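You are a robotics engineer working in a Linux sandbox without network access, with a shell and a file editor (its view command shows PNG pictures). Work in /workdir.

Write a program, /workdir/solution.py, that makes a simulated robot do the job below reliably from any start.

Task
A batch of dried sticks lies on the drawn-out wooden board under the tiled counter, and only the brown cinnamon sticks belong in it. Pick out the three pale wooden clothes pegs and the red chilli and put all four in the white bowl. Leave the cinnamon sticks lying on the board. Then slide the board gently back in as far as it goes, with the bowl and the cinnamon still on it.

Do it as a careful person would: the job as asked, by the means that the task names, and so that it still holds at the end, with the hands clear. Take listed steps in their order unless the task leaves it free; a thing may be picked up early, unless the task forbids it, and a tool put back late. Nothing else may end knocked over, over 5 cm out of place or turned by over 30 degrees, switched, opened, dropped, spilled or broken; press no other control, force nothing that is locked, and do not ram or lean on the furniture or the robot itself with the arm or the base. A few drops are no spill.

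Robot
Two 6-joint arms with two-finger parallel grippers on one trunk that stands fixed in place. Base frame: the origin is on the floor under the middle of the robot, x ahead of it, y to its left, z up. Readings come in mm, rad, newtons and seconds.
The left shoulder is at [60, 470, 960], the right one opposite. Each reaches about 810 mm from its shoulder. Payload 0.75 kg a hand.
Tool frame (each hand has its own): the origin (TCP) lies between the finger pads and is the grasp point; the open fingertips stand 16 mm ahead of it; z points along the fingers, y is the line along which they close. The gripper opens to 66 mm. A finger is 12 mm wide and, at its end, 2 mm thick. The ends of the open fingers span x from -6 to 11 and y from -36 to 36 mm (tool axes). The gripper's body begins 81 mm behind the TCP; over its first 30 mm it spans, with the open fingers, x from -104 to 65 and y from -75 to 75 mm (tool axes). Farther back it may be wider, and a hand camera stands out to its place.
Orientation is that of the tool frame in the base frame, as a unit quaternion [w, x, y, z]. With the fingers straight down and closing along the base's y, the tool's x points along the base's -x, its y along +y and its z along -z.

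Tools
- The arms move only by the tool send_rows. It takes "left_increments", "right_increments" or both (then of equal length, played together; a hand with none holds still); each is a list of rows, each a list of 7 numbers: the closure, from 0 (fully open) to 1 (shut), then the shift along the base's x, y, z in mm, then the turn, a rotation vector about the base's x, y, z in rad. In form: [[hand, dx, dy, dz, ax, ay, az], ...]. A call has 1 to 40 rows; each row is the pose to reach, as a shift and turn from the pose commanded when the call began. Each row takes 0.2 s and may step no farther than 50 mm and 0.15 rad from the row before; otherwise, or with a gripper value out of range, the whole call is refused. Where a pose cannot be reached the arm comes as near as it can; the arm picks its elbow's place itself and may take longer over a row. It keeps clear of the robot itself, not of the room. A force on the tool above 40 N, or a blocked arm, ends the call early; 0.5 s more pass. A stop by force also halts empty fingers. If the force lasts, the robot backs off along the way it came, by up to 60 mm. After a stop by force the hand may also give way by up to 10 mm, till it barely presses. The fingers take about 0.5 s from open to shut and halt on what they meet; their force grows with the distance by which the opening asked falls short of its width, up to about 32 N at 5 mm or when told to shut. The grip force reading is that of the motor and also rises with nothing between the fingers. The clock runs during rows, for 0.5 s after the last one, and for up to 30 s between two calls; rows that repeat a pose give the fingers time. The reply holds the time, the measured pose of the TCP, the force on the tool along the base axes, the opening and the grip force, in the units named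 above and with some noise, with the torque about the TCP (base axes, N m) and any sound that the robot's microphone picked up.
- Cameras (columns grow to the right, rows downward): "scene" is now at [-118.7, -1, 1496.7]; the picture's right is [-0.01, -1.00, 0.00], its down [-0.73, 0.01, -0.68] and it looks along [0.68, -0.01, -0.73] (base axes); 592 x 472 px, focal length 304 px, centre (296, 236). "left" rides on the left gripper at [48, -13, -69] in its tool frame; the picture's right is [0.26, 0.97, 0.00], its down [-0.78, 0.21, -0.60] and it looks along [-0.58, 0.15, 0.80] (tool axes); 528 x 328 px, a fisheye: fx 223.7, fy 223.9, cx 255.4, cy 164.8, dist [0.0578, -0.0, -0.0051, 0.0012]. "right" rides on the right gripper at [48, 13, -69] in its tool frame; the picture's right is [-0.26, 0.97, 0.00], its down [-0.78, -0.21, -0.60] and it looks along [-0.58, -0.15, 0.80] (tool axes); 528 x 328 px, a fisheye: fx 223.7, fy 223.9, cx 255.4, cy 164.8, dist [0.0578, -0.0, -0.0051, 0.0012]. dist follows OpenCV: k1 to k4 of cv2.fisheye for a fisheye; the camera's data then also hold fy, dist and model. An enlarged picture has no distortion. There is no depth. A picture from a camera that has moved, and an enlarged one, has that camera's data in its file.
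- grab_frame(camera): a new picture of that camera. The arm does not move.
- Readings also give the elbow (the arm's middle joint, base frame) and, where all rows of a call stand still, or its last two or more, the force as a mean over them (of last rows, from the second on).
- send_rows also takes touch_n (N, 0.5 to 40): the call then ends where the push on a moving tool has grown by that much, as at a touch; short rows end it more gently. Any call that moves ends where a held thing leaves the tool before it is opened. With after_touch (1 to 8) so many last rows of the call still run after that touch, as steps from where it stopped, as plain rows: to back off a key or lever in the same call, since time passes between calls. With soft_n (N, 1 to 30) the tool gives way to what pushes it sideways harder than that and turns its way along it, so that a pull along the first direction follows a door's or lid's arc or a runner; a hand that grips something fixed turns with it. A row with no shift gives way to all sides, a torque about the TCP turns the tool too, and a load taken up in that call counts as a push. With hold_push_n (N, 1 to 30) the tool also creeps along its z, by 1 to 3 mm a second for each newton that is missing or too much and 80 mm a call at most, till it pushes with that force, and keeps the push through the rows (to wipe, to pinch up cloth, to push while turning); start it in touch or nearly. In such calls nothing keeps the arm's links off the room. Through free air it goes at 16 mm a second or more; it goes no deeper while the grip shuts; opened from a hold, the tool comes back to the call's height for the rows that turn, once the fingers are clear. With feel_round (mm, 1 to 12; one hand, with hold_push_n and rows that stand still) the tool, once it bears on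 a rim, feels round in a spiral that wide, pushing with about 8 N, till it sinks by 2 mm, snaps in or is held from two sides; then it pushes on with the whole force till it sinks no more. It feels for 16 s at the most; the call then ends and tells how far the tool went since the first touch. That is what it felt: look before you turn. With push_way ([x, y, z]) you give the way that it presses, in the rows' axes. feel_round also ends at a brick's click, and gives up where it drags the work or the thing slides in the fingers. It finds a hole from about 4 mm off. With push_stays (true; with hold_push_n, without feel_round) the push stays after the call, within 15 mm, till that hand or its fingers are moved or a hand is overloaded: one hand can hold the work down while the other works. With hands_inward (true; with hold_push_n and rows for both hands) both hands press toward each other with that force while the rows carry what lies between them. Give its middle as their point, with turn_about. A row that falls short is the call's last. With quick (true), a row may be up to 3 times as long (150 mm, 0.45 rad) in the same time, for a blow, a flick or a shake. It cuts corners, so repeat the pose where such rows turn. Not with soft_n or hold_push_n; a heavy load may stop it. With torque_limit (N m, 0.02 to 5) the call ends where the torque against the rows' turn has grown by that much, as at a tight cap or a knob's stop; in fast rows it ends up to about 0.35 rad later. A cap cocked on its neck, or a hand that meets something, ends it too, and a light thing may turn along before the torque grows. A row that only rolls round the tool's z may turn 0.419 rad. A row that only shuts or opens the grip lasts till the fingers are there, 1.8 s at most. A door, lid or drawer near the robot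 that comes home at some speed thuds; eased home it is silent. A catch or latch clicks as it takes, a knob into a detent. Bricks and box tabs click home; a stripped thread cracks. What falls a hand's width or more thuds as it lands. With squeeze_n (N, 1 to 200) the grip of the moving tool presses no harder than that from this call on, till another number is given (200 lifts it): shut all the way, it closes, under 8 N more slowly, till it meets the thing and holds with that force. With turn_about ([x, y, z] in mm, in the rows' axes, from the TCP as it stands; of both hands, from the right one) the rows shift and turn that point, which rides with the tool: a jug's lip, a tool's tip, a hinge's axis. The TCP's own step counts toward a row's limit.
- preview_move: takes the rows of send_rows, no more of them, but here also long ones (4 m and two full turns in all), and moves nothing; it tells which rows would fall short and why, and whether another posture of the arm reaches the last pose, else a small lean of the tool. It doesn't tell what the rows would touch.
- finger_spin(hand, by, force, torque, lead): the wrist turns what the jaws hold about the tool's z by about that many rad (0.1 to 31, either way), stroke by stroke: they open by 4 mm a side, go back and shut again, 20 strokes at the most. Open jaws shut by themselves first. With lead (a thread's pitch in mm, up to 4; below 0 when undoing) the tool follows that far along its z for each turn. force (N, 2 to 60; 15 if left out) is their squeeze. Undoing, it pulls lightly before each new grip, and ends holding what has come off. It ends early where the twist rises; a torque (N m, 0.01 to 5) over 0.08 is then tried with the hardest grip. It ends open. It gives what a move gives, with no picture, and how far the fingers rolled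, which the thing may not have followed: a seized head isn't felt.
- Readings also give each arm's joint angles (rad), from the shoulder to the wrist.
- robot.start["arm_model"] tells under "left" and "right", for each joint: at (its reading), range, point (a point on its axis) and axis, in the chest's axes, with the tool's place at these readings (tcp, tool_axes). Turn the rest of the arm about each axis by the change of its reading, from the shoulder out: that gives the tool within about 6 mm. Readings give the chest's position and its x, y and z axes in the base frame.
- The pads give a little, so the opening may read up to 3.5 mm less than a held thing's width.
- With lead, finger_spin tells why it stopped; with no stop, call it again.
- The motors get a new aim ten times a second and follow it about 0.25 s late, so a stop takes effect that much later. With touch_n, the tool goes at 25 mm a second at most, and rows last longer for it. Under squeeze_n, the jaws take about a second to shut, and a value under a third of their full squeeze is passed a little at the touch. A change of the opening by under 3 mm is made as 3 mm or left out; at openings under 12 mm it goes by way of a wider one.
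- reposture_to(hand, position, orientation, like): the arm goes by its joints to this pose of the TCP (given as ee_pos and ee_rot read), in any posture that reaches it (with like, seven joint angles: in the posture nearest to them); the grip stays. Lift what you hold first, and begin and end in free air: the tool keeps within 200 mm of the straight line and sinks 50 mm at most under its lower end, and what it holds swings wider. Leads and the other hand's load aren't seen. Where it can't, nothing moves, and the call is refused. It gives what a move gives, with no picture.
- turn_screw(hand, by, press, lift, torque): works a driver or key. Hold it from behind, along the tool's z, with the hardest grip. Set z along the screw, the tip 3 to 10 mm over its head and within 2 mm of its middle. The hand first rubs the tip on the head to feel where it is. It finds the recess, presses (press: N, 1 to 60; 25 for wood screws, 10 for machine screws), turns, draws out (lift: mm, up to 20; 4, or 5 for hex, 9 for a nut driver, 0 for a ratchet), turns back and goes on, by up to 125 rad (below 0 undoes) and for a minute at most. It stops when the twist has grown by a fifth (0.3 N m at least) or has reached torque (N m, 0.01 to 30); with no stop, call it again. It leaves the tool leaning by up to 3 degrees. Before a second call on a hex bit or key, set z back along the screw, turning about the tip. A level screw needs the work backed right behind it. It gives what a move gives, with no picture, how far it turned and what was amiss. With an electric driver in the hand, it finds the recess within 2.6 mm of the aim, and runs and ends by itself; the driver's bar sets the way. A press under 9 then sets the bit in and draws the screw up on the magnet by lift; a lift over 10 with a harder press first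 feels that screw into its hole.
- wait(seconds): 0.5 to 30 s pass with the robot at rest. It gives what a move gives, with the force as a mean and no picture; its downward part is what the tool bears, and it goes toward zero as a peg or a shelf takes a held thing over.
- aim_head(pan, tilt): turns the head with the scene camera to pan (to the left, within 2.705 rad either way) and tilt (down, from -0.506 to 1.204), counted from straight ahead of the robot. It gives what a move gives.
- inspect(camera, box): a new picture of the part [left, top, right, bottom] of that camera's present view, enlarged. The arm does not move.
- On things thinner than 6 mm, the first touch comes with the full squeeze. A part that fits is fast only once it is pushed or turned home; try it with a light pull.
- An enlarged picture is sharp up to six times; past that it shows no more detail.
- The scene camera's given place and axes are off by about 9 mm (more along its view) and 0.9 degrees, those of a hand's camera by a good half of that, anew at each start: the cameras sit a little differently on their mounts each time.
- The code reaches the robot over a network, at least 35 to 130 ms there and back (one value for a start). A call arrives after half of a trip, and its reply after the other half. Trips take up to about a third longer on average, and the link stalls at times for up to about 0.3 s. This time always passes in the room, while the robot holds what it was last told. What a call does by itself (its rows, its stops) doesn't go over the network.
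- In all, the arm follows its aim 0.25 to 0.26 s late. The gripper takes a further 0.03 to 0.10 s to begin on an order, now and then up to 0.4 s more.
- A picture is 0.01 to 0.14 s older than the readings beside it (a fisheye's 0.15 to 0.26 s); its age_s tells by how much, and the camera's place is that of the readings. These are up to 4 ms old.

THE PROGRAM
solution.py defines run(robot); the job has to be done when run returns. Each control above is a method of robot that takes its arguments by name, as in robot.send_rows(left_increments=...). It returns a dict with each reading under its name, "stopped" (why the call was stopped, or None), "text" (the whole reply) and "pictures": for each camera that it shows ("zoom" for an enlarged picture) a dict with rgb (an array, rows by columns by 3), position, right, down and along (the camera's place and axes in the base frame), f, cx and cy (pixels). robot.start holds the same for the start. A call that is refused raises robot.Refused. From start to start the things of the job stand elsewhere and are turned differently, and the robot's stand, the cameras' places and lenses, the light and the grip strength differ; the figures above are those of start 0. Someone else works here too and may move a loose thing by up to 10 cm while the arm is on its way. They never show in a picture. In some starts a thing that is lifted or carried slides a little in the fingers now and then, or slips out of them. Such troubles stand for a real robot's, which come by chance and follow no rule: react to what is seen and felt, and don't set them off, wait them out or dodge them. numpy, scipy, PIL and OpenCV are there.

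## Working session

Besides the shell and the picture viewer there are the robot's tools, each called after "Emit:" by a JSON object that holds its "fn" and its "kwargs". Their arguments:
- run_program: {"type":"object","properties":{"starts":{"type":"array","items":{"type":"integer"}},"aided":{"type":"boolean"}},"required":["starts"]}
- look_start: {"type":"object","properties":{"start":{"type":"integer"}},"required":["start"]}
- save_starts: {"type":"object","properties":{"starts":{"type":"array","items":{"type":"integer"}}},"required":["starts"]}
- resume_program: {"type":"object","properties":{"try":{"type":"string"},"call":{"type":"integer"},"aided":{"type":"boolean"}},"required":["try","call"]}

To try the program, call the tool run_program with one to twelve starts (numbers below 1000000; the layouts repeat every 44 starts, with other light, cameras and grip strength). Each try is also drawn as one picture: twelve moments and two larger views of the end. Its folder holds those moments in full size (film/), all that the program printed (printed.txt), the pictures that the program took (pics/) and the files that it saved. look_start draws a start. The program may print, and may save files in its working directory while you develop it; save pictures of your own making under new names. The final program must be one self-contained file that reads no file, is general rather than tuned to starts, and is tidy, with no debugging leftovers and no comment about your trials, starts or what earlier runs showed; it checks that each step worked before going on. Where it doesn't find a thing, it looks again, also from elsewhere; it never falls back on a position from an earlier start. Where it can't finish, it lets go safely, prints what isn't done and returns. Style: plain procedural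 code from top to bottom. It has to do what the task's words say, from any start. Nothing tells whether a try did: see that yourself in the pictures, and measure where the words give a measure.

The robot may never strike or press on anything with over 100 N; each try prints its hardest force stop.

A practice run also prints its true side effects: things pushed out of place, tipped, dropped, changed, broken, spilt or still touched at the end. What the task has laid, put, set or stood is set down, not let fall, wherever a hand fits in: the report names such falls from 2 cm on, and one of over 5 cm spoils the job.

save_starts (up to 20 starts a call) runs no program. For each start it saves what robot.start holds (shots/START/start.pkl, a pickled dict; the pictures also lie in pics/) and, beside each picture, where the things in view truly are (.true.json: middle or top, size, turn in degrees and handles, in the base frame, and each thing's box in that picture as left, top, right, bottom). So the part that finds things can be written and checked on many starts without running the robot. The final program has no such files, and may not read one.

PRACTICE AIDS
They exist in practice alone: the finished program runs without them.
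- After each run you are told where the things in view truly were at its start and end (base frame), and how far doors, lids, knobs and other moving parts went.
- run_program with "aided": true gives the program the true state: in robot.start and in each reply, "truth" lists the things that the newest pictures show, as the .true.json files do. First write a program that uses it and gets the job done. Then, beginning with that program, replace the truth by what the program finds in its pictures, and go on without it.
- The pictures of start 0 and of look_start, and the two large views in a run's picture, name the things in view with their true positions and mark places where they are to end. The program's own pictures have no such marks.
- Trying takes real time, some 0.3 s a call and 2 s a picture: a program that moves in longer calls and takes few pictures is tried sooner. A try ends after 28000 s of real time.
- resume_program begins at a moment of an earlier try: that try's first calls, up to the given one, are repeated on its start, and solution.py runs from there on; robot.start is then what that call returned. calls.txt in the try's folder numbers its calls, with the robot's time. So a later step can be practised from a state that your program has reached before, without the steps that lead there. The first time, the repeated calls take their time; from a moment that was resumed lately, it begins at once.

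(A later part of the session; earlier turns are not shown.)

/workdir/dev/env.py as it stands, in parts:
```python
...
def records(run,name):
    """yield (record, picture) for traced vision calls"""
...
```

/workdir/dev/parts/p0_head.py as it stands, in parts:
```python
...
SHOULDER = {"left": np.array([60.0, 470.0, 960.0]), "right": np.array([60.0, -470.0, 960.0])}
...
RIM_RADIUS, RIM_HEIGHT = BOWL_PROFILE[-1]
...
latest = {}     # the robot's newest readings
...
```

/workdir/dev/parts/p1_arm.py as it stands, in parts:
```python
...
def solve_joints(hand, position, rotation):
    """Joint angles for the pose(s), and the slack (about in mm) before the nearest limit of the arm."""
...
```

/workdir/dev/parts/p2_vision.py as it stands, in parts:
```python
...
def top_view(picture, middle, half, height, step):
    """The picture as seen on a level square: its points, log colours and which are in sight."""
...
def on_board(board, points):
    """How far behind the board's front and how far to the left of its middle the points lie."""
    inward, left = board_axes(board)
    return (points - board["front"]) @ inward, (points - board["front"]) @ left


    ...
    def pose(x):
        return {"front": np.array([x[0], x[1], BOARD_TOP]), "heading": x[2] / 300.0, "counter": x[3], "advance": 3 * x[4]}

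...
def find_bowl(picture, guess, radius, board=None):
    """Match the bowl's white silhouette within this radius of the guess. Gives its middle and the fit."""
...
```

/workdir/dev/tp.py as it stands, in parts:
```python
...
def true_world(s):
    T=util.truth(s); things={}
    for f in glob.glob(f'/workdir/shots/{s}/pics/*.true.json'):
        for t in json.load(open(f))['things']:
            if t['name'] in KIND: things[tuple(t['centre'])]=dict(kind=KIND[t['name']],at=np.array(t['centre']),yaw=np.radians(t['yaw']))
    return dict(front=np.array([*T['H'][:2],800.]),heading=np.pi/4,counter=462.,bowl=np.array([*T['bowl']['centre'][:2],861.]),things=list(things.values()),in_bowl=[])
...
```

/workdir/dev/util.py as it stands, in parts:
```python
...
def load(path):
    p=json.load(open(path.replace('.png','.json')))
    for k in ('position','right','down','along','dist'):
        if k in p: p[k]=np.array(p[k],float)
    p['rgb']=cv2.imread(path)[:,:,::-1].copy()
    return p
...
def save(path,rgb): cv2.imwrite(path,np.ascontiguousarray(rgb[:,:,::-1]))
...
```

```bash
cd /workdir; cat > dev/s2.py <<'EOF'
exec(open('/workdir/dev/tp.py').read().split("if __name__")[0])
for s in range(44):
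    w=true_world(s); u,v=on_board(w,w['bowl'])
    st=[(round(float(on_board(w,t['at'])[0])),round(float(on_board(w,t['at'])[1])),round(np.degrees(t['yaw'])-45)%180) for t in w['things'] if t['kind']=='cinnamon']
    print(s,round(u),round(v),st)
EOF
python3 dev/s2.py
```

```text
0 291 3 []
1 115 -56 []
2 282 4 []
3 139 -3 []
4 238 4 []
5 194 -38 []
6 199 -58 []
7 231 -2 []
8 115 -1 []
9 320 3 []
10 224 -53 [(145, -206, 90), (195, -205, 90)]
11 134 8 []
12 320 3 []
13 120 12 [(177, -147, 90)]
14 211 50 [(145, -98, 90), (195, -99, 90)]
15 185 -3 []
16 115 4 []
17 197 19 []
18 211 3 []
19 255 3 []
20 100 3 [(110, -147, 90), (160, -147, 90)]
21 281 4 []
22 272 4 []
23 97 4 []
24 76 3 []
25 105 4 []
26 110 -54 []
27 177 6 []
28 221 -8 []
29 185 -25 [(145, -190, 90)]
30 152 8 []
31 193 4 []
32 215 -3 []
33 135 77 [(145, -73, 90), (195, -74, 90)]
34 143 51 []
35 272 4 []
36 248 4 []
37 177 18 []
38 216 3 [(98, -147, 90), (147, -147, 90)]
39 328 3 []
40 256 4 []
41 119 7 [(197, -147, 90)]
42 215 34 [(145, -115, 90)]
43 95 65 [(145, -83, 90), (195, -83, 90)]
```

View /workdir/runs/014_start15/film.png

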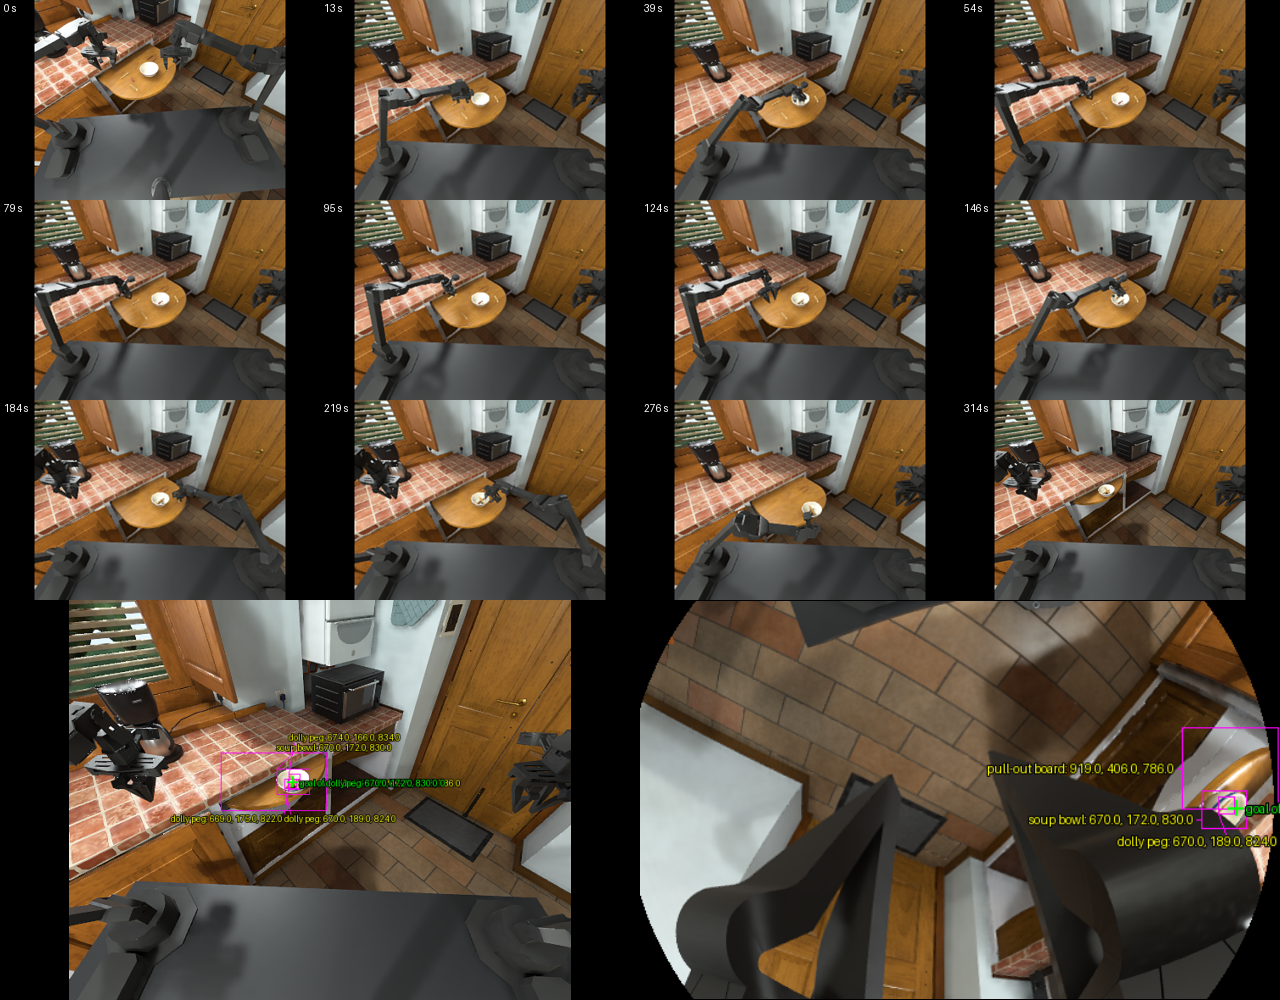

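```bash
cd /workdir; ls runs/014*/pics | grep png | tr '\n' ' '; cat dev/mm.py; cat dev/tv6.py; cat dev/util.py; tail -5 runs/014*/calls.txt; cat runs/014*/printed.txt | tail -8
```

```text
000_left.png 000_right.png 000_scene.png 005_scene.png 006_zoom.png 007_zoom.png 010_left.png 012_left.png 014_left.png 027_left.png 029_left.png 042_zoom.png 045_left.png 047_left.png 049_left.png 062_zoom.png 065_left.png 067_left.png 069_left.png 083_left.png 085_left.png 102_zoom.png 106_left.png 108_left.png 110_left.png 122_left.png 126_left.png 141_zoom.png 143_right.png 145_right.png 148_right.png 160_right.png 163_right.png 176_zoom.png 177_zoom.png 179_right.png 181_right.png 201_zoom.png 204_right.png 206_right.png 219_zoom.png 235_zoom.png 239_zoom.png 247_zoom.png import sys; sys.path.insert(0,'/workdir/dev')
from util import *
montage(sys.argv[4:],'/workdir/dev/a.png',int(sys.argv[1]),int(sys.argv[2]) or None,float(sys.argv[3]))
exec(open('/workdir/dev/env.py').read())
ims=[]
for r,p in records(sys.argv[1],'find_again'):
    _,w,t,rad=r['args']; pts,col,seen=board_view(p,w,t['at'],100,1.0,2.0); pr=evidence(col,seen,1.0)[t['kind']]
    a=np.clip(np.exp(col)*(.5+.5*seen[...,None]),0,255).astype(np.uint8).copy(); b=np.dstack([pr*255]*3).astype(np.uint8)
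    s=find_again(p,w,t,rad); tr=true_near(r,t['kind'],s['at'])
    for th,c in((s,(0,255,0)),)+(((dict(at=np.array(tr['centre']),yaw=np.radians(tr['yaw'])),(0,0,255)),) if tr else ()):
        for k in(-1,1): cv2.circle(a,tuple((th['at']+k*unit(th['yaw'])*LENGTH[t['kind']]/2-pts[0,0])[:2].round().astype(int).tolist()),2,c,-1)
    cv2.putText(a,f"{r['call']} {s['fit']:.2f}",(3,14),0,.5,(255,255,255),1)
    ims.append(np.vstack([a,b]))
ims=ims[:24]; ims+=[ims[0]*0]*(-len(ims)%8)
util.save('/workdir/dev/m0.png',np.vstack([np.hstack(ims[i:i+8]) for i in range(0,len(ims),8)]))
import json, cv2, numpy as np
def load(path):
    p=json.load(open(path.replace('.png','.json')))
    for k in ('position','right','down','along','dist'):
        if k in p: p[k]=np.array(p[k],float)
    p['rgb']=cv2.imread(path)[:,:,::-1].copy()
    return p
def project(p,P):
    d=np.asarray(P,float)-p['position']
    x,y,z=d@p['right'],d@p['down'],d@p['along']
    if p.get('model')=='fisheye':
        r=np.hypot(x,y)+1e-9; t=np.arctan2(r,z); k=p['dist']
        td=t*(1+k[0]*t**2+k[1]*t**4+k[2]*t**6+k[3]*t**8)
        return np.stack([p['cx']+p['f']*td*x/r,p['cy']+p['fy']*td*y/r],-1)
    return np.stack([p['cx']+p['f']*x/z,p['cy']+p['f']*y/z],-1)
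def ray(p,px):
    px=np.asarray(px,float)
    x=(px[...,0]-p['cx'])/p['f']; y=(px[...,1]-p['cy'])/p.get('fy',p['f'])
    if p.get('model')=='fisheye':
        td=np.hypot(x,y)+1e-9; t=td.copy(); k=p['dist']
        for _ in range(10): t=td/(1+k[0]*t**2+k[1]*t**4+k[2]*t**6+k[3]*t**8)
        x,y,z=np.sin(t)*x/td,np.sin(t)*y/td,np.cos(t)
    else: z=np.ones_like(x)
    d=x[...,None]*p['right']+y[...,None]*p['down']+z[...,None]*p['along']
    return d/np.linalg.norm(d,axis=-1,keepdims=True)
def onplane(p,px,z):
    d=ray(p,px); return p['position']+d*((z-p['position'][2])/d[...,2])[...,None]
U=np.array([1,1,0])/2**.5; V=np.array([-1,1,0])/2**.5
def rect(p,h,z,u0=-50,u1=700,v0=-400,v1=400,s=1):
    uu,vv=np.meshgrid(np.arange(u1,u0,-s),np.arange(v1,v0,-s),indexing='ij')
    P=np.array([h[0],h[1],z])+uu[...,None]*U+vv[...,None]*V
    q=project(p,P).astype(np.float32)
    return cv2.remap(p['rgb'],q[...,0],q[...,1],cv2.INTER_CUBIC)
def save(path,rgb): cv2.imwrite(path,np.ascontiguousarray(rgb[:,:,::-1]))
def montage(paths,out,cols=3,w=None,gain=1.0):
    ims=[cv2.imread(p) for p in paths]
    if w: ims=[cv2.resize(i,(w,int(i.shape[0]*w/i.shape[1])),interpolation=cv2.INTER_AREA) for i in ims]
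    H=max(i.shape[0] for i in ims); W=max(i.shape[1] for i in ims)
    rows=-(-len(ims)//cols); M=np.zeros((rows*H,cols*W,3),np.uint8)
    for k,(i,p) in enumerate(zip(ims,paths)):
        i=np.clip(i*gain,0,255).astype(np.uint8)
        cv2.putText(i,'/'.join(p.split('/')[-3::2])[:-4],(3,14),0,.45,(0,255,255),1)
        M[k//cols*H:k//cols*H+i.shape[0],k%cols*W:k%cols*W+i.shape[1]]=i
    cv2.imwrite(out,M)
import glob,os,re
def truth(start):
    th=json.load(open(f'/workdir/shots/{start%44}/pics/000_scene.true.json'))['things']
    return dict(H=np.array([t for t in th if 'board' in t['name']][0]['handles'][0]),
        bowl=[t for t in th if 'bowl' in t['name']][0],
        items=[t for t in th if t['name'] in('dolly peg','dried chilli')])
def startof(d): return int(re.search(r'start(\d+)',d).group(1))
207 306.6 s send_rows
208 308.2 s send_rows
209 310.8 s send_rows
210 313.7 s send_rows
211 313.8 s inspect
#144 put_in_bowl True
None ['chilli', 'peg', 'peg', 'peg']
#167 draw_bowl None
#183 draw_bowl None
#207 stopped in row 4 (left hand): the force on the tool passed its limit at 40 N (the readings are from after the stop); the commanded pose is now the measured one stops so far: 1, the hardest at 40 N stopped in row 4 (left hand): the force on the tool passed its limit at 40 N (the readings are from after the stop); the co
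True
{'front': array([648.4, 132.7, 800. ]), 'heading': np.float64(0.7922167457113751), 'counter': np.float64(141.64673758936493), 'slid': np.float64(317.0), 'in_bowl': ['chilli', 'peg', 'peg', 'peg'], 'offset': array([7. , 3.5, 0. ]), 'bowl': array([666.7, 169.3, 861. ]), 'things': [{'kind': 'peg', 'at': array([556.6, 302.4, 806. ]), 'yaw': np.float64(-1.33739114260037), 'fit': 0.3172955811023712}]}
calls 211 clock 313.7 real 780
```

```bash
cd /workdir; P=$(ls -d runs/014*)/pics; python3 dev/mm.py 3 0 1 $P/179_right.png $P/181_right.png $P/204_right.png $P/206_right.png $P/047_left.png $P/049_left.png $P/083_left.png $P/085_left.png $P/163_right.png; cat > /tmp/t.py <<'EOF'
exec(open('/workdir/dev/env.py').read())
for r,p in records(glob.glob('/workdir/runs/014*')[0],'find_bowl'):
    t=[t for t in r['truth'] if 'bowl' in t['name']]
    print(r['call'],r['hand'],r['result'],t[0]['centre'] if t else None,t[0]['yaw'] if t else None, t[0]['size'] if t else None)
EOF
python3 /tmp/t.py
```

```text
6 zoom (array([550. ,  33.3, 861. ]), np.float32(0.92036057)) [556.0, 38.0, 830.0] 52.0 [150.0, 143.0, 61.0]
22 left (array([555.5,  35. , 861. ]), np.float32(0.5054391)) [556.0, 38.0, 830.0] 52.0 [150.0, 143.0, 61.0]
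24 left (array([557. ,  38.4, 861. ]), np.float32(0.3105405)) [556.0, 38.0, 830.0] 52.0 [150.0, 143.0, 61.0]
34 zoom (array([549.9,  33.4, 861. ]), np.float32(0.9049611)) [556.0, 38.0, 830.0] 52.0 [150.0, 143.0, 61.0]
50 zoom (array([549.9,  33.4, 861. ]), np.float32(0.90554905)) [556.0, 38.0, 830.0] 52.0 [150.0, 143.0, 61.0]
67 left (array([557.4,  31.8, 861. ]), np.float32(0.52705044)) [556.0, 38.0, 830.0] 52.0 [150.0, 143.0, 61.0]
69 left (array([555.9,  38.2, 861. ]), np.float32(0.3409979)) [556.0, 38.0, 830.0] 52.0 [150.0, 143.0, 61.0]
83 zoom (array([548.7,  34.3, 861. ]), np.float32(0.89173377)) [555.0, 39.0, 830.0] 52.0 [150.0, 143.0, 61.0]
100 left (array([554.,  35., 861.]), np.float32(0.5101684)) [555.0, 39.0, 830.0] 52.0 [150.0, 143.0, 61.0]
103 left (array([554.9,  38.6, 861. ]), np.float32(0.3547213)) [555.0, 39.0, 830.0] 52.0 [150.0, 143.0, 61.0]
116 zoom (array([548.6,  34.3, 861. ]), np.float32(0.8773161)) [555.0, 39.0, 830.0] 52.0 [150.0, 143.0, 61.0]
133 right (array([553.5,  32.9, 861. ]), np.float32(0.48450336)) [555.0, 40.0, 830.0] 52.0 [150.0, 143.0, 61.0]
136 right (array([559.2,  37.7, 861. ]), np.float32(0.41055205)) [555.0, 40.0, 830.0] 52.0 [150.0, 143.0, 61.0]
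147 zoom (array([548.7,  34.6, 861. ]), np.float32(0.85668653)) [555.0, 40.0, 830.0] 52.0 [150.0, 143.0, 61.0]
148 zoom (array([548.7,  34.5, 861. ]), np.float32(0.8559947)) [555.0, 40.0, 830.0] 52.0 [150.0, 143.0, 61.0]
150 right (array([558.4,  29.1, 861. ]), np.float32(0.41966698)) [555.0, 40.0, 830.0] 52.0 [150.0, 143.0, 61.0]
152 right (array([555.3,  32.2, 861. ]), np.float32(0.30733898)) [555.0, 40.0, 830.0] 52.0 [150.0, 143.0, 61.0]
170 zoom (array([466.3, -56.1, 861. ]), np.float32(0.8129688)) [471.0, -51.0, 830.0] 50.0 [150.0, 143.0, 61.0]
172 right (array([487.9, -50.9, 861. ]), np.float32(0.42706412)) [471.0, -51.0, 830.0] 50.0 [150.0, 143.0, 61.0]
174 right (array([484.7, -49.3, 861. ]), np.float32(0.40983075)) [471.0, -51.0, 830.0] 50.0 [150.0, 143.0, 61.0]
186 zoom (array([439.4, -58.8, 861. ]), np.float32(0.76984465)) [443.0, -54.0, 830.0] 62.0 [150.0, 143.0, 61.0]
211 zoom (array([659.7, 165.8, 861. ]), np.float32(0.66034144)) [670.0, 172.0, 830.0] 62.0 [150.0, 143.0, 61.0]
```

View /workdir/dev/a.png

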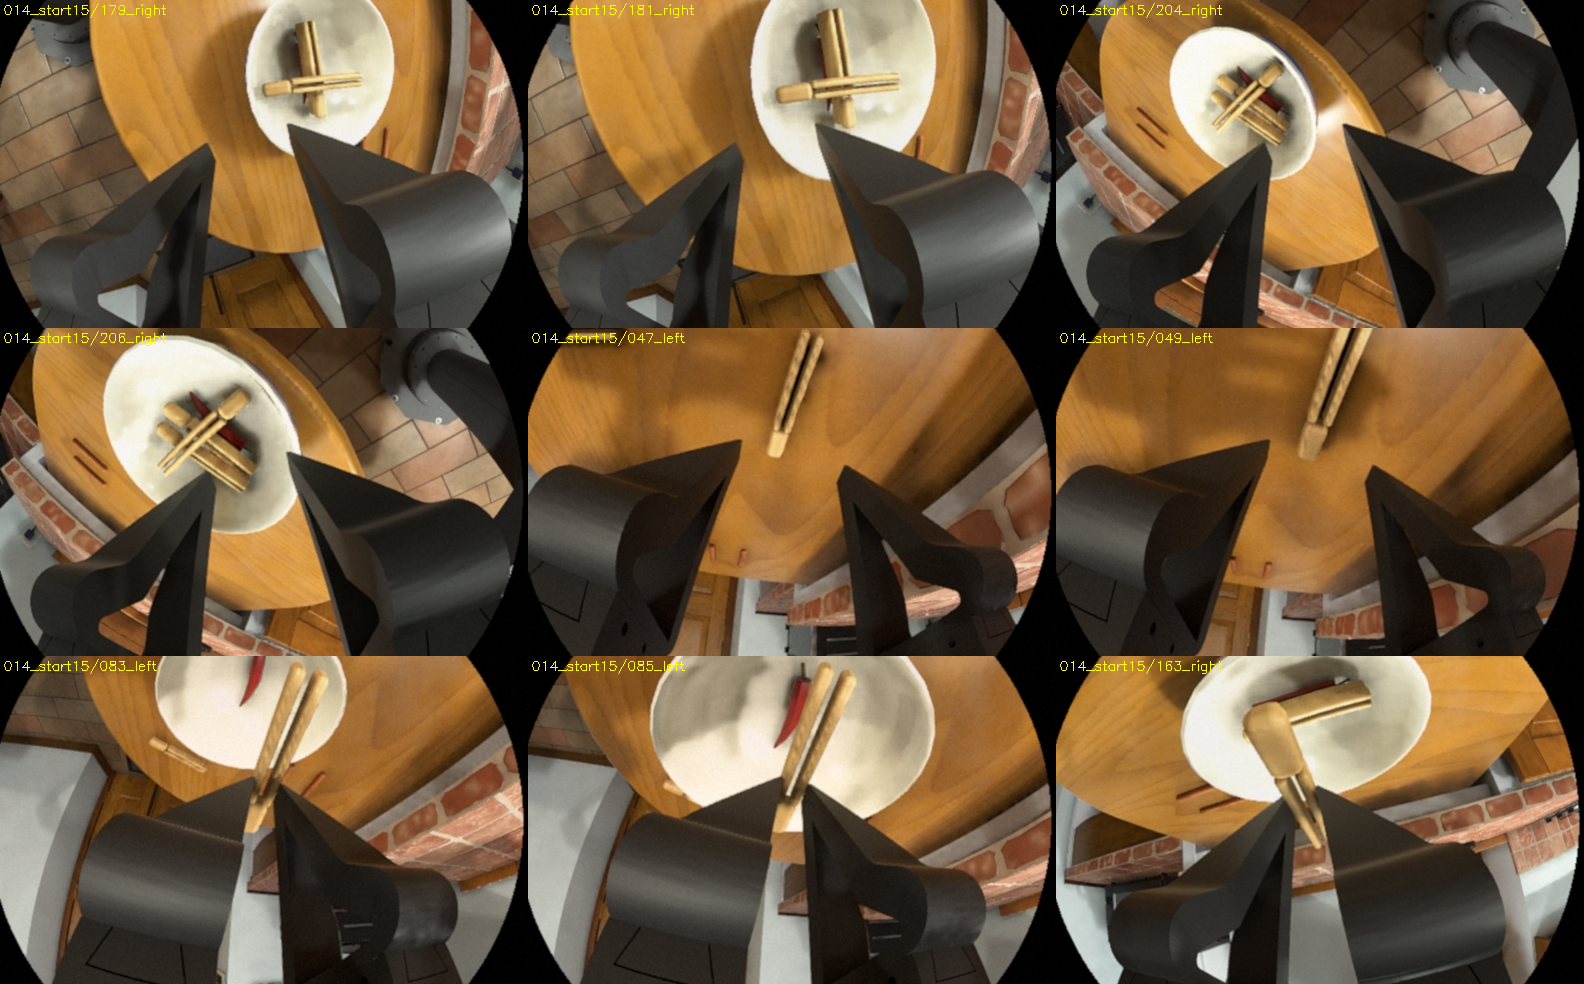

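```bash
cd /workdir; cat > dev/tb.py <<'EOF'
exec(open('/workdir/dev/env.py').read())
ims=[]
for run in sys.argv[1:]:
  for r,p in records(run,'find_bowl'):
    if r['hand']=='zoom': continue
    t=[t for t in r['truth'] if 'bowl' in t['name']]
    b,fit=find_bowl(p,*r['args'][1:])
    pts,col,seen=top_view(p,b,120,RIM_HEIGHT,1.0)
    a=np.clip(np.exp(col)*(.6+.4*seen[...,None]),0,255).astype(np.uint8).copy()
    px=lambda P:tuple((np.array(P)-pts[0,0])[:2].round().astype(int).tolist())
    cv2.circle(a,px(b),74,(0,255,0),1)
    if t: cv2.circle(a,px(t[0]['centre']),74,(0,0,255),1)
    cv2.circle(a,px(p['position']),3,(255,0,0),-1)
    cv2.putText(a,f"{r['call']} {fit:.2f} h{p['position'][2]-861:.0f}",(3,14),0,.5,(255,255,0),1)
    ims.append(a)
ims=ims[:30]; ims+=[ims[0]*0]*(-len(ims)%6)
util.save('/workdir/dev/m0.png',np.vstack([np.hstack(ims[i:i+6]) for i in range(0,len(ims),6)]))
EOF
python3 dev/tb.py runs/014*
```

```text
(no output)
```

View /workdir/dev/m0.png

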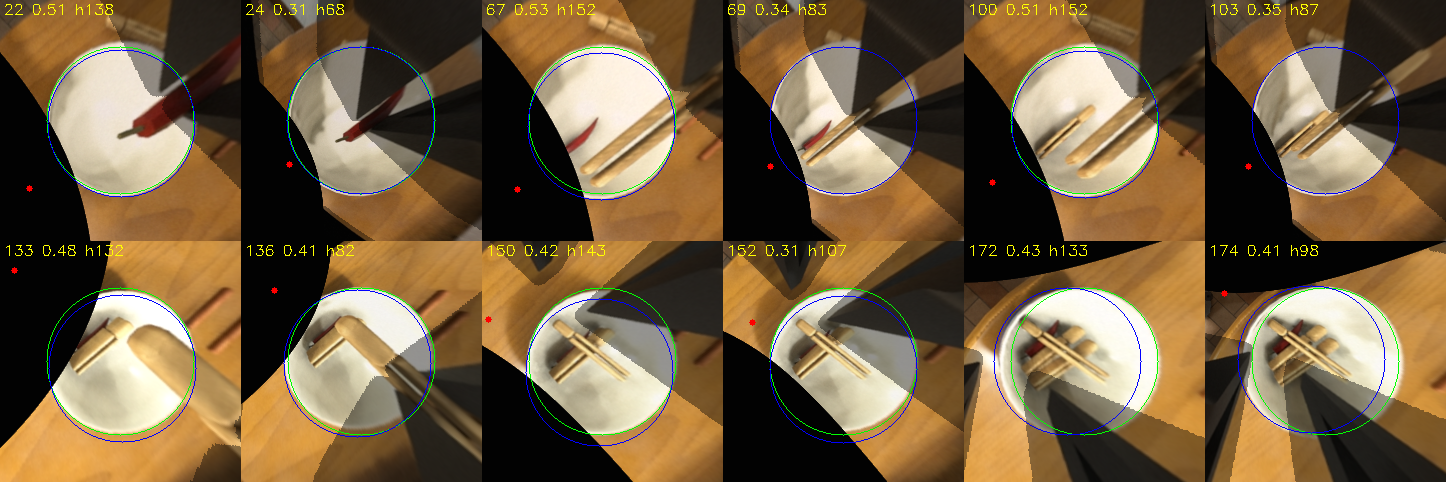

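```bash
cd /workdir; cat > dev/fr2.py <<'EOF'
exec(open('/workdir/dev/env.py').read())
D=pickle.load(open(sorted(glob.glob('/workdir/runs/014*'))[0]+'/rec.pkl','rb'))
S=pickle.load(open('/workdir/shots/15/start.pkl','rb'))
latest.update(S); cmd={h:pose(h) for h in SHOULDER}; prev={h:solve_joints(h,*pose(h))[0] for h in SHOULDER}
np.set_printoptions(precision=2, suppress=True, linewidth=220)
rel=lambda q:q-np.array([0,0,q[1],0,0,0])
for n,h,rows,r in D['calls']:
    latest.update(r); p,R=pose(h); q=solve_joints(h,p,R)[0]
    cmd[h]=(cmd[h][0]+np.array(rows[-1][1:4]),Rotation.from_rotvec(rows[-1][4:]).as_matrix()@cmd[h][1])
    if r['stopped']: cmd[h]=(p,R)
    qc,sl=solve_joints(h,*cmd[h])
    if n<66: print(n,h[0],'q',np.degrees(rel(q))[1:3].round(),'dq',np.degrees(rel(q)-rel(prev[h])),'cmd-q',np.degrees(rel(qc)-rel(q)),'xyz',(cmd[h][0]-p).round(1),round(float(sl)),r[h+'_joint angles'][:3])
    prev[h]=q
EOF
python3 dev/fr2.py
```

```text
1 l q [-19.  96.] dq [ 30.44 -30.84  20.34  -0.55   9.9   30.33] cmd-q [-0.41 -0.57  1.55  0.48 -1.02 -0.31] xyz [-1.6  0.5 -6. ] 42 [0.152, -0.524, 0.0]
2 r q [-18.  95.] dq [-44.29 -49.39  40.91   0.69   7.96 -43.8 ] cmd-q [ 0.76 -1.06  2.46 -0.62 -1.54  0.39] xyz [-3.3  0.  -9. ] 42 [0.143, -0.515, 0.0]
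7 l q [39. 69.] dq [-36.27  57.92 -26.8   21.85 -35.55 -70.66] cmd-q [ 0.17  1.03 -1.89 -0.42  0.58  0.31] xyz [ 4.7 -4.   0.5] 97 [0.782, 0.489, 0.0]
9 l q [43. 69.] dq [ 1.65  4.32  0.    0.19 -4.81 -1.21] cmd-q [ 0.46  0.69 -1.03 -0.47  0.06  0.05] xyz [ 4.5 -0.3 -1.3] 89 [0.754, 0.564, 0.0]
11 l q [46. 71.] dq [ 1.94  2.64  1.63  0.73 -5.22 -0.62] cmd-q [ 0.54  1.06 -1.4  -0.54  0.74  0.44] xyz [ 4.4  1.3 -3.1] 81 [0.719, 0.609, 0.0]
13 l q [48. 71.] dq [ 0.5   1.76  0.31  0.7  -1.33 -0.92] cmd-q [ 0.34  1.   -1.51 -0.8   1.07  0.62] xyz [ 2.7 -0.  -2.4] 79 [0.71, 0.639, 0.0]
14 l q [49. 71.] dq [-0.    1.16  0.15  0.14 -0.97 -0.7 ] cmd-q [ 0.15  1.01 -1.28 -0.75  0.79  0.7 ] xyz [ 1.4 -1.2 -3.6] 77 [0.71, 0.66, 0.0]
15 l q [49. 72.] dq [-0.27  0.3   0.52  0.59 -0.93 -0.68] cmd-q [ 0.24  1.35 -1.41 -1.06  0.71  1.05] xyz [ 1.2 -1.2 -6.4] 76 [0.716, 0.667, 0.0]
16 l q [49. 72.] dq [ 0.01  0.02  0.    0.02 -0.09  0.32] cmd-q [ 0.31  1.91 -1.48 -1.29  0.46  0.93] xyz [  0.8  -1.  -11.2] 75 [0.716, 0.667, 0.0]
17 l q [49. 72.] dq [ 0.06  0.1  -0.17 -0.08 -0.04 -0.  ] cmd-q [ 0.32  2.39 -1.39 -1.45  0.24  0.82] xyz [ -0.4  -0.6 -16.1] 74 [0.716, 0.667, 0.0]
18 l q [49. 72.] dq [-0.02  0.03 -0.13 -0.06  0.35  0.09] cmd-q [ 0.34  1.36 -1.48 -1.71  1.02  1.29] xyz [ 0.  -0.9 -6.7] 76 [0.714, 0.667, 0.0]
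19 l q [50. 71.] dq [-0.19  0.34 -0.57 -0.49  0.01  0.38] cmd-q [ 0.53  1.02 -0.91 -1.23  1.01  0.92] xyz [ 0.1  3.  -6. ] 76 [0.717, 0.674, 0.0]
20 l q [40. 71.] dq [-0.05 -9.58  0.47 -3.07 11.89  4.99] cmd-q [ 0.29 -1.93 -1.08 -0.55  0.67  0.58] xyz [ 4.2 -2.1 21.5] 97 [0.719, 0.508, 0.0]
21 l q [50. 43.] dq [  1.01  10.1  -28.18 -23.57  -4.44  79.71] cmd-q [-0.17  0.42 -1.23  0.77  0.25 -0.8 ] xyz [ 2.9 -1.8  3.2] 36 [0.702, 0.684, 0.0]
23 l q [60. 38.] dq [-0.8  10.06 -5.19  2.89 -5.19 -1.56] cmd-q [-0.43  1.   -2.59  1.42  1.14 -1.29] xyz [ 3.4 -3.9  4.2] 25 [0.716, 0.859, 0.0]
25 l q [66. 33.] dq [-0.02  5.44 -4.87  0.56 -0.31 -0.59] cmd-q [-0.38  1.09 -2.79  1.48  1.09 -1.16] xyz [ 4.2 -3.7  4.5] 17 [0.716, 0.956, 0.0]
26 l q [66. 34.] dq [-0.04  0.46  0.7   0.3  -2.07 -0.23] cmd-q [-0.29  1.21 -2.26  1.28  1.17 -0.88] xyz [ 2.6 -1.8 -0.6] 19 [0.716, 0.963, 0.0]
27 l q [67. 34.] dq [-0.04  0.47  0.43  0.23 -0.46 -0.03] cmd-q [-0.17  1.15 -1.98  0.82  1.23 -0.53] xyz [ 1.7 -0.9 -1.9] 20 [0.717, 0.969, 0.0]
28 l q [67. 35.] dq [ 0.04  0.25  0.62 -0.74 -0.43  0.68] cmd-q [-0.08  1.11 -2.09  1.11  1.23 -0.85] xyz [ 3.3  0.  -0.8] 21 [0.716, 0.976, 0.0]
29 l q [67. 35.] dq [ 0.18  0.47 -0.04 -0.12 -0.34  0.12] cmd-q [-0.17  0.96 -1.87  1.51  0.93 -1.29] xyz [ 3.6 -0.2 -0.1] 21 [0.714, 0.983, 0.0]
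30 l q [67. 35.] dq [ 0.03 -0.1   0.33  0.07 -0.33 -0.16] cmd-q [-0.2   1.06 -2.21  1.44  1.26 -1.14] xyz [ 3.4 -0.7  0.5] 21 [0.714, 0.983, 0.0]
31 l q [61. 36.] dq [-0.02 -6.83  1.06  0.34  8.37 -0.11] cmd-q [-0.18 -1.95 -1.65  1.01  1.11 -0.85] xyz [ 4.  -2.  31.2] 23 [0.712, 0.86, 0.0]
32 l q [58. 35.] dq [ 0.04 -2.15 -1.22 -0.11  3.96  0.03] cmd-q [-0.22 -2.11 -2.06  1.08  1.09 -0.8 ] xyz [ 3.9 -2.1 35.6] 21 [0.712, 0.824, 0.0]
33 l q [-18.  89.] dq [ 30.92 -76.3   54.22   0.83  40.96  -9.55] cmd-q [-0.97 -0.77  0.85  0.79 -0.16 -1.26] xyz [-3.5 -0.1 -1.6] 36 [0.173, -0.508, 0.0]
35 l q [29. 84.] dq [-10.34  46.92  -4.94 -12.23 -56.89  39.69] cmd-q [-0.51  0.61 -0.75  1.41 -0.54 -1.23] xyz [ 4.3 -2.2 -0.8] 65 [0.354, 0.311, 0.0]
37 l q [39. 77.] dq [-1.33 10.5  -7.67  1.5  -3.39 -3.67] cmd-q [-0.76  0.71 -1.24  2.07 -0.27 -2.36] xyz [ 5.  -4.   0.2] 59 [0.377, 0.494, 0.0]
39 l q [47. 70.] dq [-1.4   7.35 -6.83  1.12 -0.67 -2.5 ] cmd-q [-0.68  0.71 -1.38  1.86 -0.29 -2.04] xyz [ 5.4 -4.5  0.9] 58 [0.401, 0.623, 0.0]
41 l q [47. 75.] dq [ 0.34  0.14  5.02 -1.   -4.21  1.75] cmd-q [-0.23 -1.16 -0.26  1.57 -0.59 -1.59] xyz [ 6.  -0.7 12.5] 50 [0.396, 0.625, 0.0]
42 l q [46. 76.] dq [ 0.53 -0.92  0.94 -0.28 -0.66  0.44] cmd-q [-0.27 -1.99 -0.27  1.42 -0.11 -1.36] xyz [ 5.7 -1.7 20. ] 50 [0.386, 0.609, 0.0]
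43 l q [45. 76.] dq [ 0.02 -0.68 -0.06 -0.29  0.88  0.5 ] cmd-q [-0.33 -2.13 -0.24  1.54 -0.49 -1.6 ] xyz [ 6.7 -2.2 21.5] 51 [0.386, 0.597, 0.0]
44 l q [45. 77.] dq [-0.03 -0.1   1.01 -0.06 -2.67 -0.01] cmd-q [-0.36 -0.91 -0.52  1.4  -0.14 -1.4 ] xyz [ 4.6 -2.3 11.3] 47 [0.386, 0.597, 0.0]
45 l q [45. 77.] dq [ 0.04 -0.06  0.05 -0.2   1.08  0.16] cmd-q [-0.4  -1.83 -1.03  1.89  0.2  -1.91] xyz [ 8.2 -3.1 22.3] 49 [0.386, 0.595, 0.0]
46 l q [45. 77.] dq [ 0.01 -0.37 -0.06  0.08  0.19 -0.2 ] cmd-q [0. 0. 0. 0. 0. 0.] xyz [0. 0. 0.] 49 [0.386, 0.588, 0.0]
47 l q [45. 77.] dq [-0.03  0.02 -0.04  0.37  0.12 -0.18] cmd-q [ 0.03 -0.02  0.04 -0.37 -0.12  0.18] xyz [ 0.1 -0.5  0.2] 49 [0.386, 0.588, 0.0]
48 l q [36. 76.] dq [-0.01 -8.64 -0.82  1.63 11.2  -2.4 ] cmd-q [ 0.14 -1.98  0.2  -0.14 -0.2   0.03] xyz [ 1.6  0.4 17. ] 68 [0.386, 0.438, 0.0]
49 l q [-18.  92.] dq [ 11.15 -53.86  15.64  10.01  53.07 -34.15] cmd-q [ 1.25 -1.85  2.79 -0.45 -0.52  0.45] xyz [-8.9  4.5 -8. ] 40 [0.192, -0.503, 0.0]
51 l q [29. 84.] dq [ -7.94  47.07  -7.65 -12.66 -54.62  40.2 ] cmd-q [-0.03  0.75 -0.05 -0.04 -0.35  0.65] xyz [ 0.8 -0.5 -5.7] 65 [0.33, 0.319, 0.0]
53 l q [41. 74.] dq [-1.53 11.21 -9.41  1.28 -2.5  -2.52] cmd-q [-0.19  0.32  0.59  0.02 -0.76 -0.02] xyz [-1.8 -0.8 -5.7] 60 [0.358, 0.515, 0.0]
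55 l q [46. 71.] dq [-1.17  5.32 -3.11  0.88 -2.84 -2.81] cmd-q [-0.27  1.03 -0.65 -0.07 -0.07 -0.29] xyz [ 0.6 -3.2 -6.1] 57 [0.377, 0.607, 0.0]
57 l q [46. 73.] dq [ 0.55  0.16  2.03 -1.72 -2.18  2.81] cmd-q [ 0.03  0.66  0.84 -0.07 -0.69  0.23] xyz [ -3.7   1.9 -10.2] 52 [0.368, 0.609, 0.0]
58 l q [46. 75.] dq [ 0.32 -0.02  1.81  0.07 -1.27  0.56] cmd-q [ 0.03  0.32  0.5  -0.14 -0.03  0.19] xyz [-3.4  1.3 -5.7] 51 [0.363, 0.611, 0.0]
59 l q [46. 75.] dq [ 0.05  0.04  0.18 -0.28  0.62  0.3 ] cmd-q [-0.03 -0.1   0.03  0.06  0.   -0.15] xyz [-0.  -0.1  0.8] 52 [0.361, 0.611, 0.0]
60 l q [46. 75.] dq [-0.03  0.03 -0.34  0.08  0.3  -0.13] cmd-q [-0.05 -0.54 -0.12  0.18 -0.26 -0.35] xyz [ 2.6 -0.9  5.9] 52 [0.361, 0.611, 0.0]
61 l q [46. 75.] dq [-0.   -0.1  -0.29  0.42 -0.25 -0.76] cmd-q [-0.07 -0.86  0.02 -0.12 -0.28  0.2 ] xyz [ 2.3 -1.7  8.4] 51 [0.361, 0.609, 0.0]
62 l q [46. 75.] dq [-0.03  0.01  0.35 -0.49 -1.94  0.82] cmd-q [-0.05  0.21  0.36 -0.4  -0.28  0.53] xyz [-2.  -0.5 -3.6] 48 [0.363, 0.611, 0.0]
63 l q [46. 75.] dq [-0.02 -0.02  0.04  0.06  1.14 -0.09] cmd-q [-0.03 -0.96 -0.14 -0.07  0.2   0.12] xyz [ 1.9 -1.3  9.7] 51 [0.363, 0.609, 0.0]
64 l q [46. 75.] dq [-0.12 -0.01 -0.21  0.17  0.66 -0.2 ] cmd-q [ 0.09 -0.95  0.08 -0.25 -0.46  0.32] xyz [ 3.2 -0.6  9.2] 51 [0.365, 0.609, 0.0]
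65 l q [37. 74.] dq [ 0.08 -9.48 -1.09  1.45 10.92 -2.12] cmd-q [ 0.13 -2.03  0.11  0.21  0.06 -0.24] xyz [ 1.2  1.4 17.7] 71 [0.363, 0.443, 0.0]
```

```bash
cd /workdir; ls runs/007*/ runs/007*/pics | head -60; cat runs/007*/solution.py | tail -60; head -60 runs/007*/printed.txt | cut -c1-200; cat dev/tv.py
```

```text
runs/007_start0/:
calls.txt
film
film.png
pics
printed.txt
solution.py

runs/007_start0/pics:
000_left.json
000_left.png
000_right.json
000_right.png
000_scene.json
000_scene.png
006_left.json
006_left.png
007_scene.json
007_scene.png
008_zoom.json
008_zoom.png
010_zoom.json
010_zoom.png
012_zoom.json
012_zoom.png
015_zoom.json
015_zoom.png
017_zoom.json
017_zoom.png
021_zoom.json
021_zoom.png
026_zoom.json
026_zoom.png
040_zoom.json
040_zoom.png
042_zoom.json
042_zoom.png
044_zoom.json
044_zoom.png
047_zoom.json
047_zoom.png
049_zoom.json
049_zoom.png
    w0=p-200*r.apply(Z); w1=np.array(P)-200*R.apply(Z)
    n=int(np.ceil(max(np.linalg.norm(np.array(P)-p)/step,np.linalg.norm(w1-w0)/step,np.linalg.norm(rv)/0.11,1)))
    rows=[]
    for i in range(1,n+1):
        t=i/n
        rows.append([g,*(w0+(w1-w0)*t+200*(Rot.from_rotvec(rv*t)*r).apply(Z)-p),*(rv*t)])
    rows+=[rows[-1]]*hold
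    S['r']=robot.send_rows(**{h+'_increments':[[float(x) for x in r] for r in rows]},**kw)
    return S['r']
def shift(robot,h,d,g,n=1,hold=0,**kw):
    rows=[[g,*(np.array(d,float)*(i+1)/n),0,0,0] for i in range(n)]
    rows+=[rows[-1]]*hold
    S['r']=robot.send_rows(**{h+'_increments':[[float(x) for x in r] for r in rows]},**kw)
    return S['r']
def truth(r,name): return [t for t in r['truth'] if name in t['name']]
def proj(p,P):
    d=np.array(P)-p['position']; z=d@p['along']
    return p['cx']+p['f']*(d@p['right'])/z, p['cy']+p['f']*(d@p['down'])/z
def zoom(robot,P,half):
    if 'scene' not in S: S['scene']=robot.grab_frame(camera='scene')['pictures']['scene']
    p=S['scene']; x,y=proj(p,P); k=half*p['f']/np.linalg.norm(np.array(P)-p['position'])
    return robot.inspect(camera='scene',box=[int(x-k),int(y-k*.8),int(x+k),int(y+k*.8)])
def rep(z): print([(t['name'],t['centre'],t.get('now'),t.get('tilt'),t.get('yaw')) for t in z['truth'] if t['name'] in('soup bowl','pull-out board')])
def azim(P,h): return np.degrees(np.arctan2(*(P-SH[h])[1::-1]))
def run(robot):
    S['r']=robot.start
    H=np.array(truth(robot.start,'board')[0]['handles'][0])
    B=np.array(truth(robot.start,'bowl')[0]['centre']); B[2]=861
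    move(robot,'right',[260,-400,1050],frame(15,0),0)
    S['r']=robot.aim_head(pan=0.05,tilt=0.78)
    az=azim(B,'left'); e=np.array([np.cos(np.radians(az)),np.sin(np.radians(az)),0])
    R=frame(az,24,-90)
    G=B-67*e-8*Z
    move(robot,'left',G-90*R.apply(Z),R,0.3); show('left')
    move(robot,'left',G-40*R.apply(Z),R,0.3,hold=2); show('left')
    robot.grab_frame(camera='left'); zoom(robot,G,130)
    move(robot,'left',G,R,0.3,step=10); show('left')
    zoom(robot,G,130)
    shift(robot,'left',[0,0,0],1,n=1,hold=4,squeeze_n=25); show('left')
    rep(zoom(robot,G,130))
    shift(robot,'left',[0,0,8],1,n=2); show('left')
    rep(zoom(robot,G,130))
    D=190
    shift(robot,'left',-D*U,1,n=16); show('left')
    rep(zoom(robot,G-D*U,130))
    shift(robot,'left',[0,0,-8],1,n=2); show('left')
    shift(robot,'left',[0,0,0],0.4,n=1,hold=3); show('left')
    rep(zoom(robot,G-D*U,130))
    shift(robot,'left',-90*R.apply(Z),0.4,n=5); show('left')
    P=H+130*V-25*U+16*Z
    R=frame(azim(P,'left'),15,0)
    move(robot,'left',P+150*Z,R,1); show('left')
    move(robot,'left',P,R,1); show('left')
    zoom(robot,P,130)
    for i in range(14):
        r=shift(robot,'left',20*U,1,n=5); show('left')
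        if i>8: rep(zoom(robot,H+250*U,300))
        if r['stopped']: break
    shift(robot,'left',-80*U,1,n=5); show('left')
    shift(robot,'left',150*Z,1,n=5); show('left')
 6.8 [563.3, 203.9, 934.4] F [-14.4, 7.2, -0.5] None op 46.1 0.0 q [0.492, 0.518, 0.0, 1.299, -0.017, 0.923, 1.583] None []
 8.3 [589.6, 190.6, 887.6] F [-17.7, 8.5, 0.7] [-16.8, 8.33, 0.65] op 46.1 0.0 q [0.487, 0.66, 0.0, 1.216, -0.003, 0.843, 1.578] None []
 10.2 [602.0, 184.3, 853.1] F [-18.6, 9.4, 1.5] None op 46.1 0.0 q [0.485, 0.754, 0.0, 1.164, -0.003, 0.801, 1.578] None []
 13.2 [603.1, 182.6, 853.4] F [-3.8, 1.7, 3.6] [-11.18, 5.21, 2.68] op 4.0 31.8 q [0.485, 0.759, 0.0, 1.155, 0.005, 0.801, 1.566] None []
[('soup bowl', [653.0, 125.0, 835.0], None, 7, -13.0), ('pull-out board', [728.0, 215.0, 786.0], 199.9, None, None)]
 14.4 [602.2, 183.2, 854.0] F [-12.6, 5.5, -2.0] None op 4.0 32.9 q [0.485, 0.759, 0.0, 1.15, 0.003, 0.815, 1.567] None []
[('soup bowl', [652.0, 126.0, 834.0], None, 6, -13.0), ('pull-out board', [728.0, 215.0, 786.0], 199.9, None, None)]
 18.5 [476.3, 58.3, 850.8] F [4.8, -1.3, -1.2] None op 4.0 31.4 q [0.833, 0.684, 0.0, 1.306, -0.222, 0.777, 2.054] None []
[('soup bowl', [527.0, 1.0, 835.0], None, 7, -12.0), ('pull-out board', [728.0, 215.0, 786.0], 199.9, None, None)]
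 19.7 [475.1, 56.3, 850.7] F [9.2, -8.2, 5.6] None op 4.0 32.0 q [0.836, 0.682, 0.0, 1.307, -0.225, 0.77, 2.063] None []
 22.2 [474.7, 56.5, 850.8] F [-4.3, 4.6, -0.9] [-3.79, 4.61, -1.45] op 40.0 0.0 q [0.838, 0.682, 0.0, 1.307, -0.225, 0.773, 2.063] None []
[('soup bowl', [528.0, -5.0, 830.0], None, 0, -16.0), ('pull-out board', [728.0, 215.0, 786.0], 199.9, None, None)]
 24.0 [441.7, 67.1, 917.4] F [13.2, -13.3, -2.1] None op 40.0 0.1 q [0.873, 0.503, 0.0, 1.386, -0.213, 0.888, 2.063] None []
 28.5 [347.8, 20.9, 960.5] F [-4.8, 9.2, -6.6] None op 1.1 0.1 q [0.984, 0.49, 0.0, 1.216, 0.045, 1.222, -0.017] None []
 30.1 [348.2, 17.4, 819.0] F [2.8, -1.8, 5.3] None op 1.1 0.1 q [1.002, 0.63, 0.0, 1.489, 0.007, 0.74, -0.019] None []
 32.1 [359.9, 31.4, 812.1] F [3.9, -7.8, 2.8] None op 1.1 0.1 q [0.967, 0.632, 0.0, 1.511, 0.019, 0.726, -0.066] None []
 33.7 [373.1, 47.0, 806.8] F [6.4, -8.3, 0.9] None op 1.1 0.1 q [0.923, 0.632, 0.0, 1.529, 0.04, 0.716, -0.122] None []
 35.3 [378.2, 52.9, 805.1] F [3.9, -16.5, -1.6] None op 0.2 0.1 q [0.902, 0.63, 0.0, 1.539, 0.068, 0.71, -0.18] None []
 37.0 [389.2, 63.8, 805.3] F [0.9, -15.9, -1.8] None op 0.0 0.1 q [0.867, 0.627, 0.0, 1.548, 0.091, 0.707, -0.236] None []
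 38.6 [402.6, 77.2, 805.4] F [0.2, -13.9, -0.1] None op 0.0 0.1 q [0.826, 0.623, 0.0, 1.552, 0.108, 0.712, -0.286] None []
 40.3 [417.8, 92.1, 805.7] F [0.7, -14.1, -2.4] None op 0.0 0.0 q [0.782, 0.621, 0.0, 1.555, 0.126, 0.712, -0.346] None []
 41.9 [432.2, 106.7, 806.0] F [-5.2, -7.5, -2.8] None op 0.0 0.0 q [0.737, 0.621, 0.0, 1.555, 0.143, 0.716, -0.401] None []
 43.6 [444.6, 120.7, 806.8] F [-15.1, 1.2, -2.4] None op 0.0 0.0 q [0.696, 0.621, 0.0, 1.55, 0.159, 0.728, -0.449] None []
 45.2 [458.7, 135.6, 809.1] F [-22.7, 5.7, 0.5] None op 0.0 0.0 q [0.653, 0.623, 0.0, 1.538, 0.173, 0.749, -0.499] None []
 46.9 [472.3, 149.3, 809.3] F [-23.5, 5.8, 1.2] None op 0.0 0.0 q [0.613, 0.632, 0.0, 1.522, 0.187, 0.761, -0.548] None []
[('soup bowl', [623.0, 90.0, 830.0], None, 0, -16.0), ('pull-out board', [823.0, 310.0, 786.0], 65.8, None, None)]
 48.7 [486.3, 163.3, 809.4] F [-24.2, 4.8, 2.0] None op 0.0 0.1 q [0.571, 0.641, 0.0, 1.503, 0.199, 0.775, -0.593] None []
[('soup bowl', [637.0, 104.0, 830.0], None, 0, -16.0), ('pull-out board', [837.0, 324.0, 786.0], 46.0, None, None)]
 50.5 [501.1, 177.5, 809.5] F [-25.6, 5.7, 1.5] None op 0.0 0.0 q [0.529, 0.656, 0.0, 1.473, 0.208, 0.801, -0.639] None []
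[('soup bowl', [652.0, 119.0, 830.0], None, 0, -16.0), ('pull-out board', [852.0, 338.0, 786.0], 24.9, None, None)]
 52.3 [515.4, 191.7, 809.7] F [-26.6, 6.9, 2.5] None op 0.0 0.0 q [0.49, 0.674, 0.0, 1.44, 0.216, 0.824, -0.679] None []
[('soup bowl', [666.0, 133.0, 830.0], None, 0, -16.0), ('pull-out board', [866.0, 353.0, 786.0], 4.9, None, None)]
 54.1 [530.2, 206.2, 809.9] F [-29.0, 6.1, 4.4] None op 0.0 0.0 q [0.45, 0.695, 0.0, 1.4, 0.223, 0.852, -0.717] None []
[('soup bowl', [681.0, 148.0, 830.0], None, 0, -16.0), ('pull-out board', [881.0, 368.0, 786.0], -16.1, None, None)]
 55.9 [482.1, 162.3, 795.9] F [16.1, -9.6, -5.9] None op 1.1 0.1 q [0.583, 0.665, 0.0, 1.51, 0.176, 0.759, -0.55] None []
 57.6 [486.3, 158.7, 942.0] F [0.8, 0.6, -7.9] None op 1.1 0.1 q [0.585, 0.483, 0.0, 1.297, 0.133, 1.152, -0.471] None []
import sys,time; sys.path.insert(0,'/workdir/dev')
import util
exec(open('/workdir/dev/parts/p0_head.py').read()+open('/workdir/dev/parts/p2_vision.py').read())
import glob
ims=[]
for d in sorted(glob.glob('/workdir/runs/012_*'),key=util.startof):
    s=util.startof(d); T=util.truth(s)
    full=util.load(sorted(glob.glob(d+'/pics/*_scene.png'))[1]); p=util.load(sorted(glob.glob(d+'/pics/*_zoom.png'))[0])
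    t0=time.time(); r=spot_board(full); t1=time.time(); b=fit_board(p,r); t2=time.time(); p=advanced(p,b['advance'])
    bowl,bf=find_bowl(p,b['front']+230*board_axes(b)[0],330,b); t3=time.time()
    th,(pts,col,pr)=find_things(p,b,bowl); t4=time.time()
    tb=dict(front=T['H'],heading=np.pi/4)
    print(s,'rough',(r['front']-b['front']).round()[:2],round(np.degrees(r['heading'])),'fit',(b['front']-T['H']).round()[:2],np.degrees(b['heading']).round(1),round(b['counter']),round(b['advance']),round(r['fit'],2),round(b['fit'],2),
      'bowl',(np.array(on_board(b,bowl))-on_board(tb,np.array(T['bowl']['centre']))).round(1),round(bf,2),np.diff([t0,t1,t2,t3,t4]).round(2))
    print('    ',{k:[round(float(t['fit']),2) for t in th if t['kind']==k] for k in LENGTH})
    v=np.clip(np.exp(col)*.5+np.stack([pr['chilli'],pr['peg'],pr['cinnamon']],-1)*160,0,255).astype(np.uint8).copy()
    for t in th:
        if t['fit']>.2:
            e=[((t['at']+k*unit(t['yaw'])*LENGTH[t['kind']]/2-pts[0,0])[:2]/1.5).astype(int) for k in(-1,1)]
            cv2.line(v,tuple(e[0].tolist()),tuple(e[1].tolist()),(255,255,255),1)
    cv2.putText(v,str(s),(5,20),0,.7,(255,255,0),2); ims.append(cv2.resize(v,(400,400),interpolation=cv2.INTER_AREA))
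util.save('/workdir/dev/m0.png',np.vstack([np.hstack(ims[i:i+4]) for i in(0,4,8)]))
```

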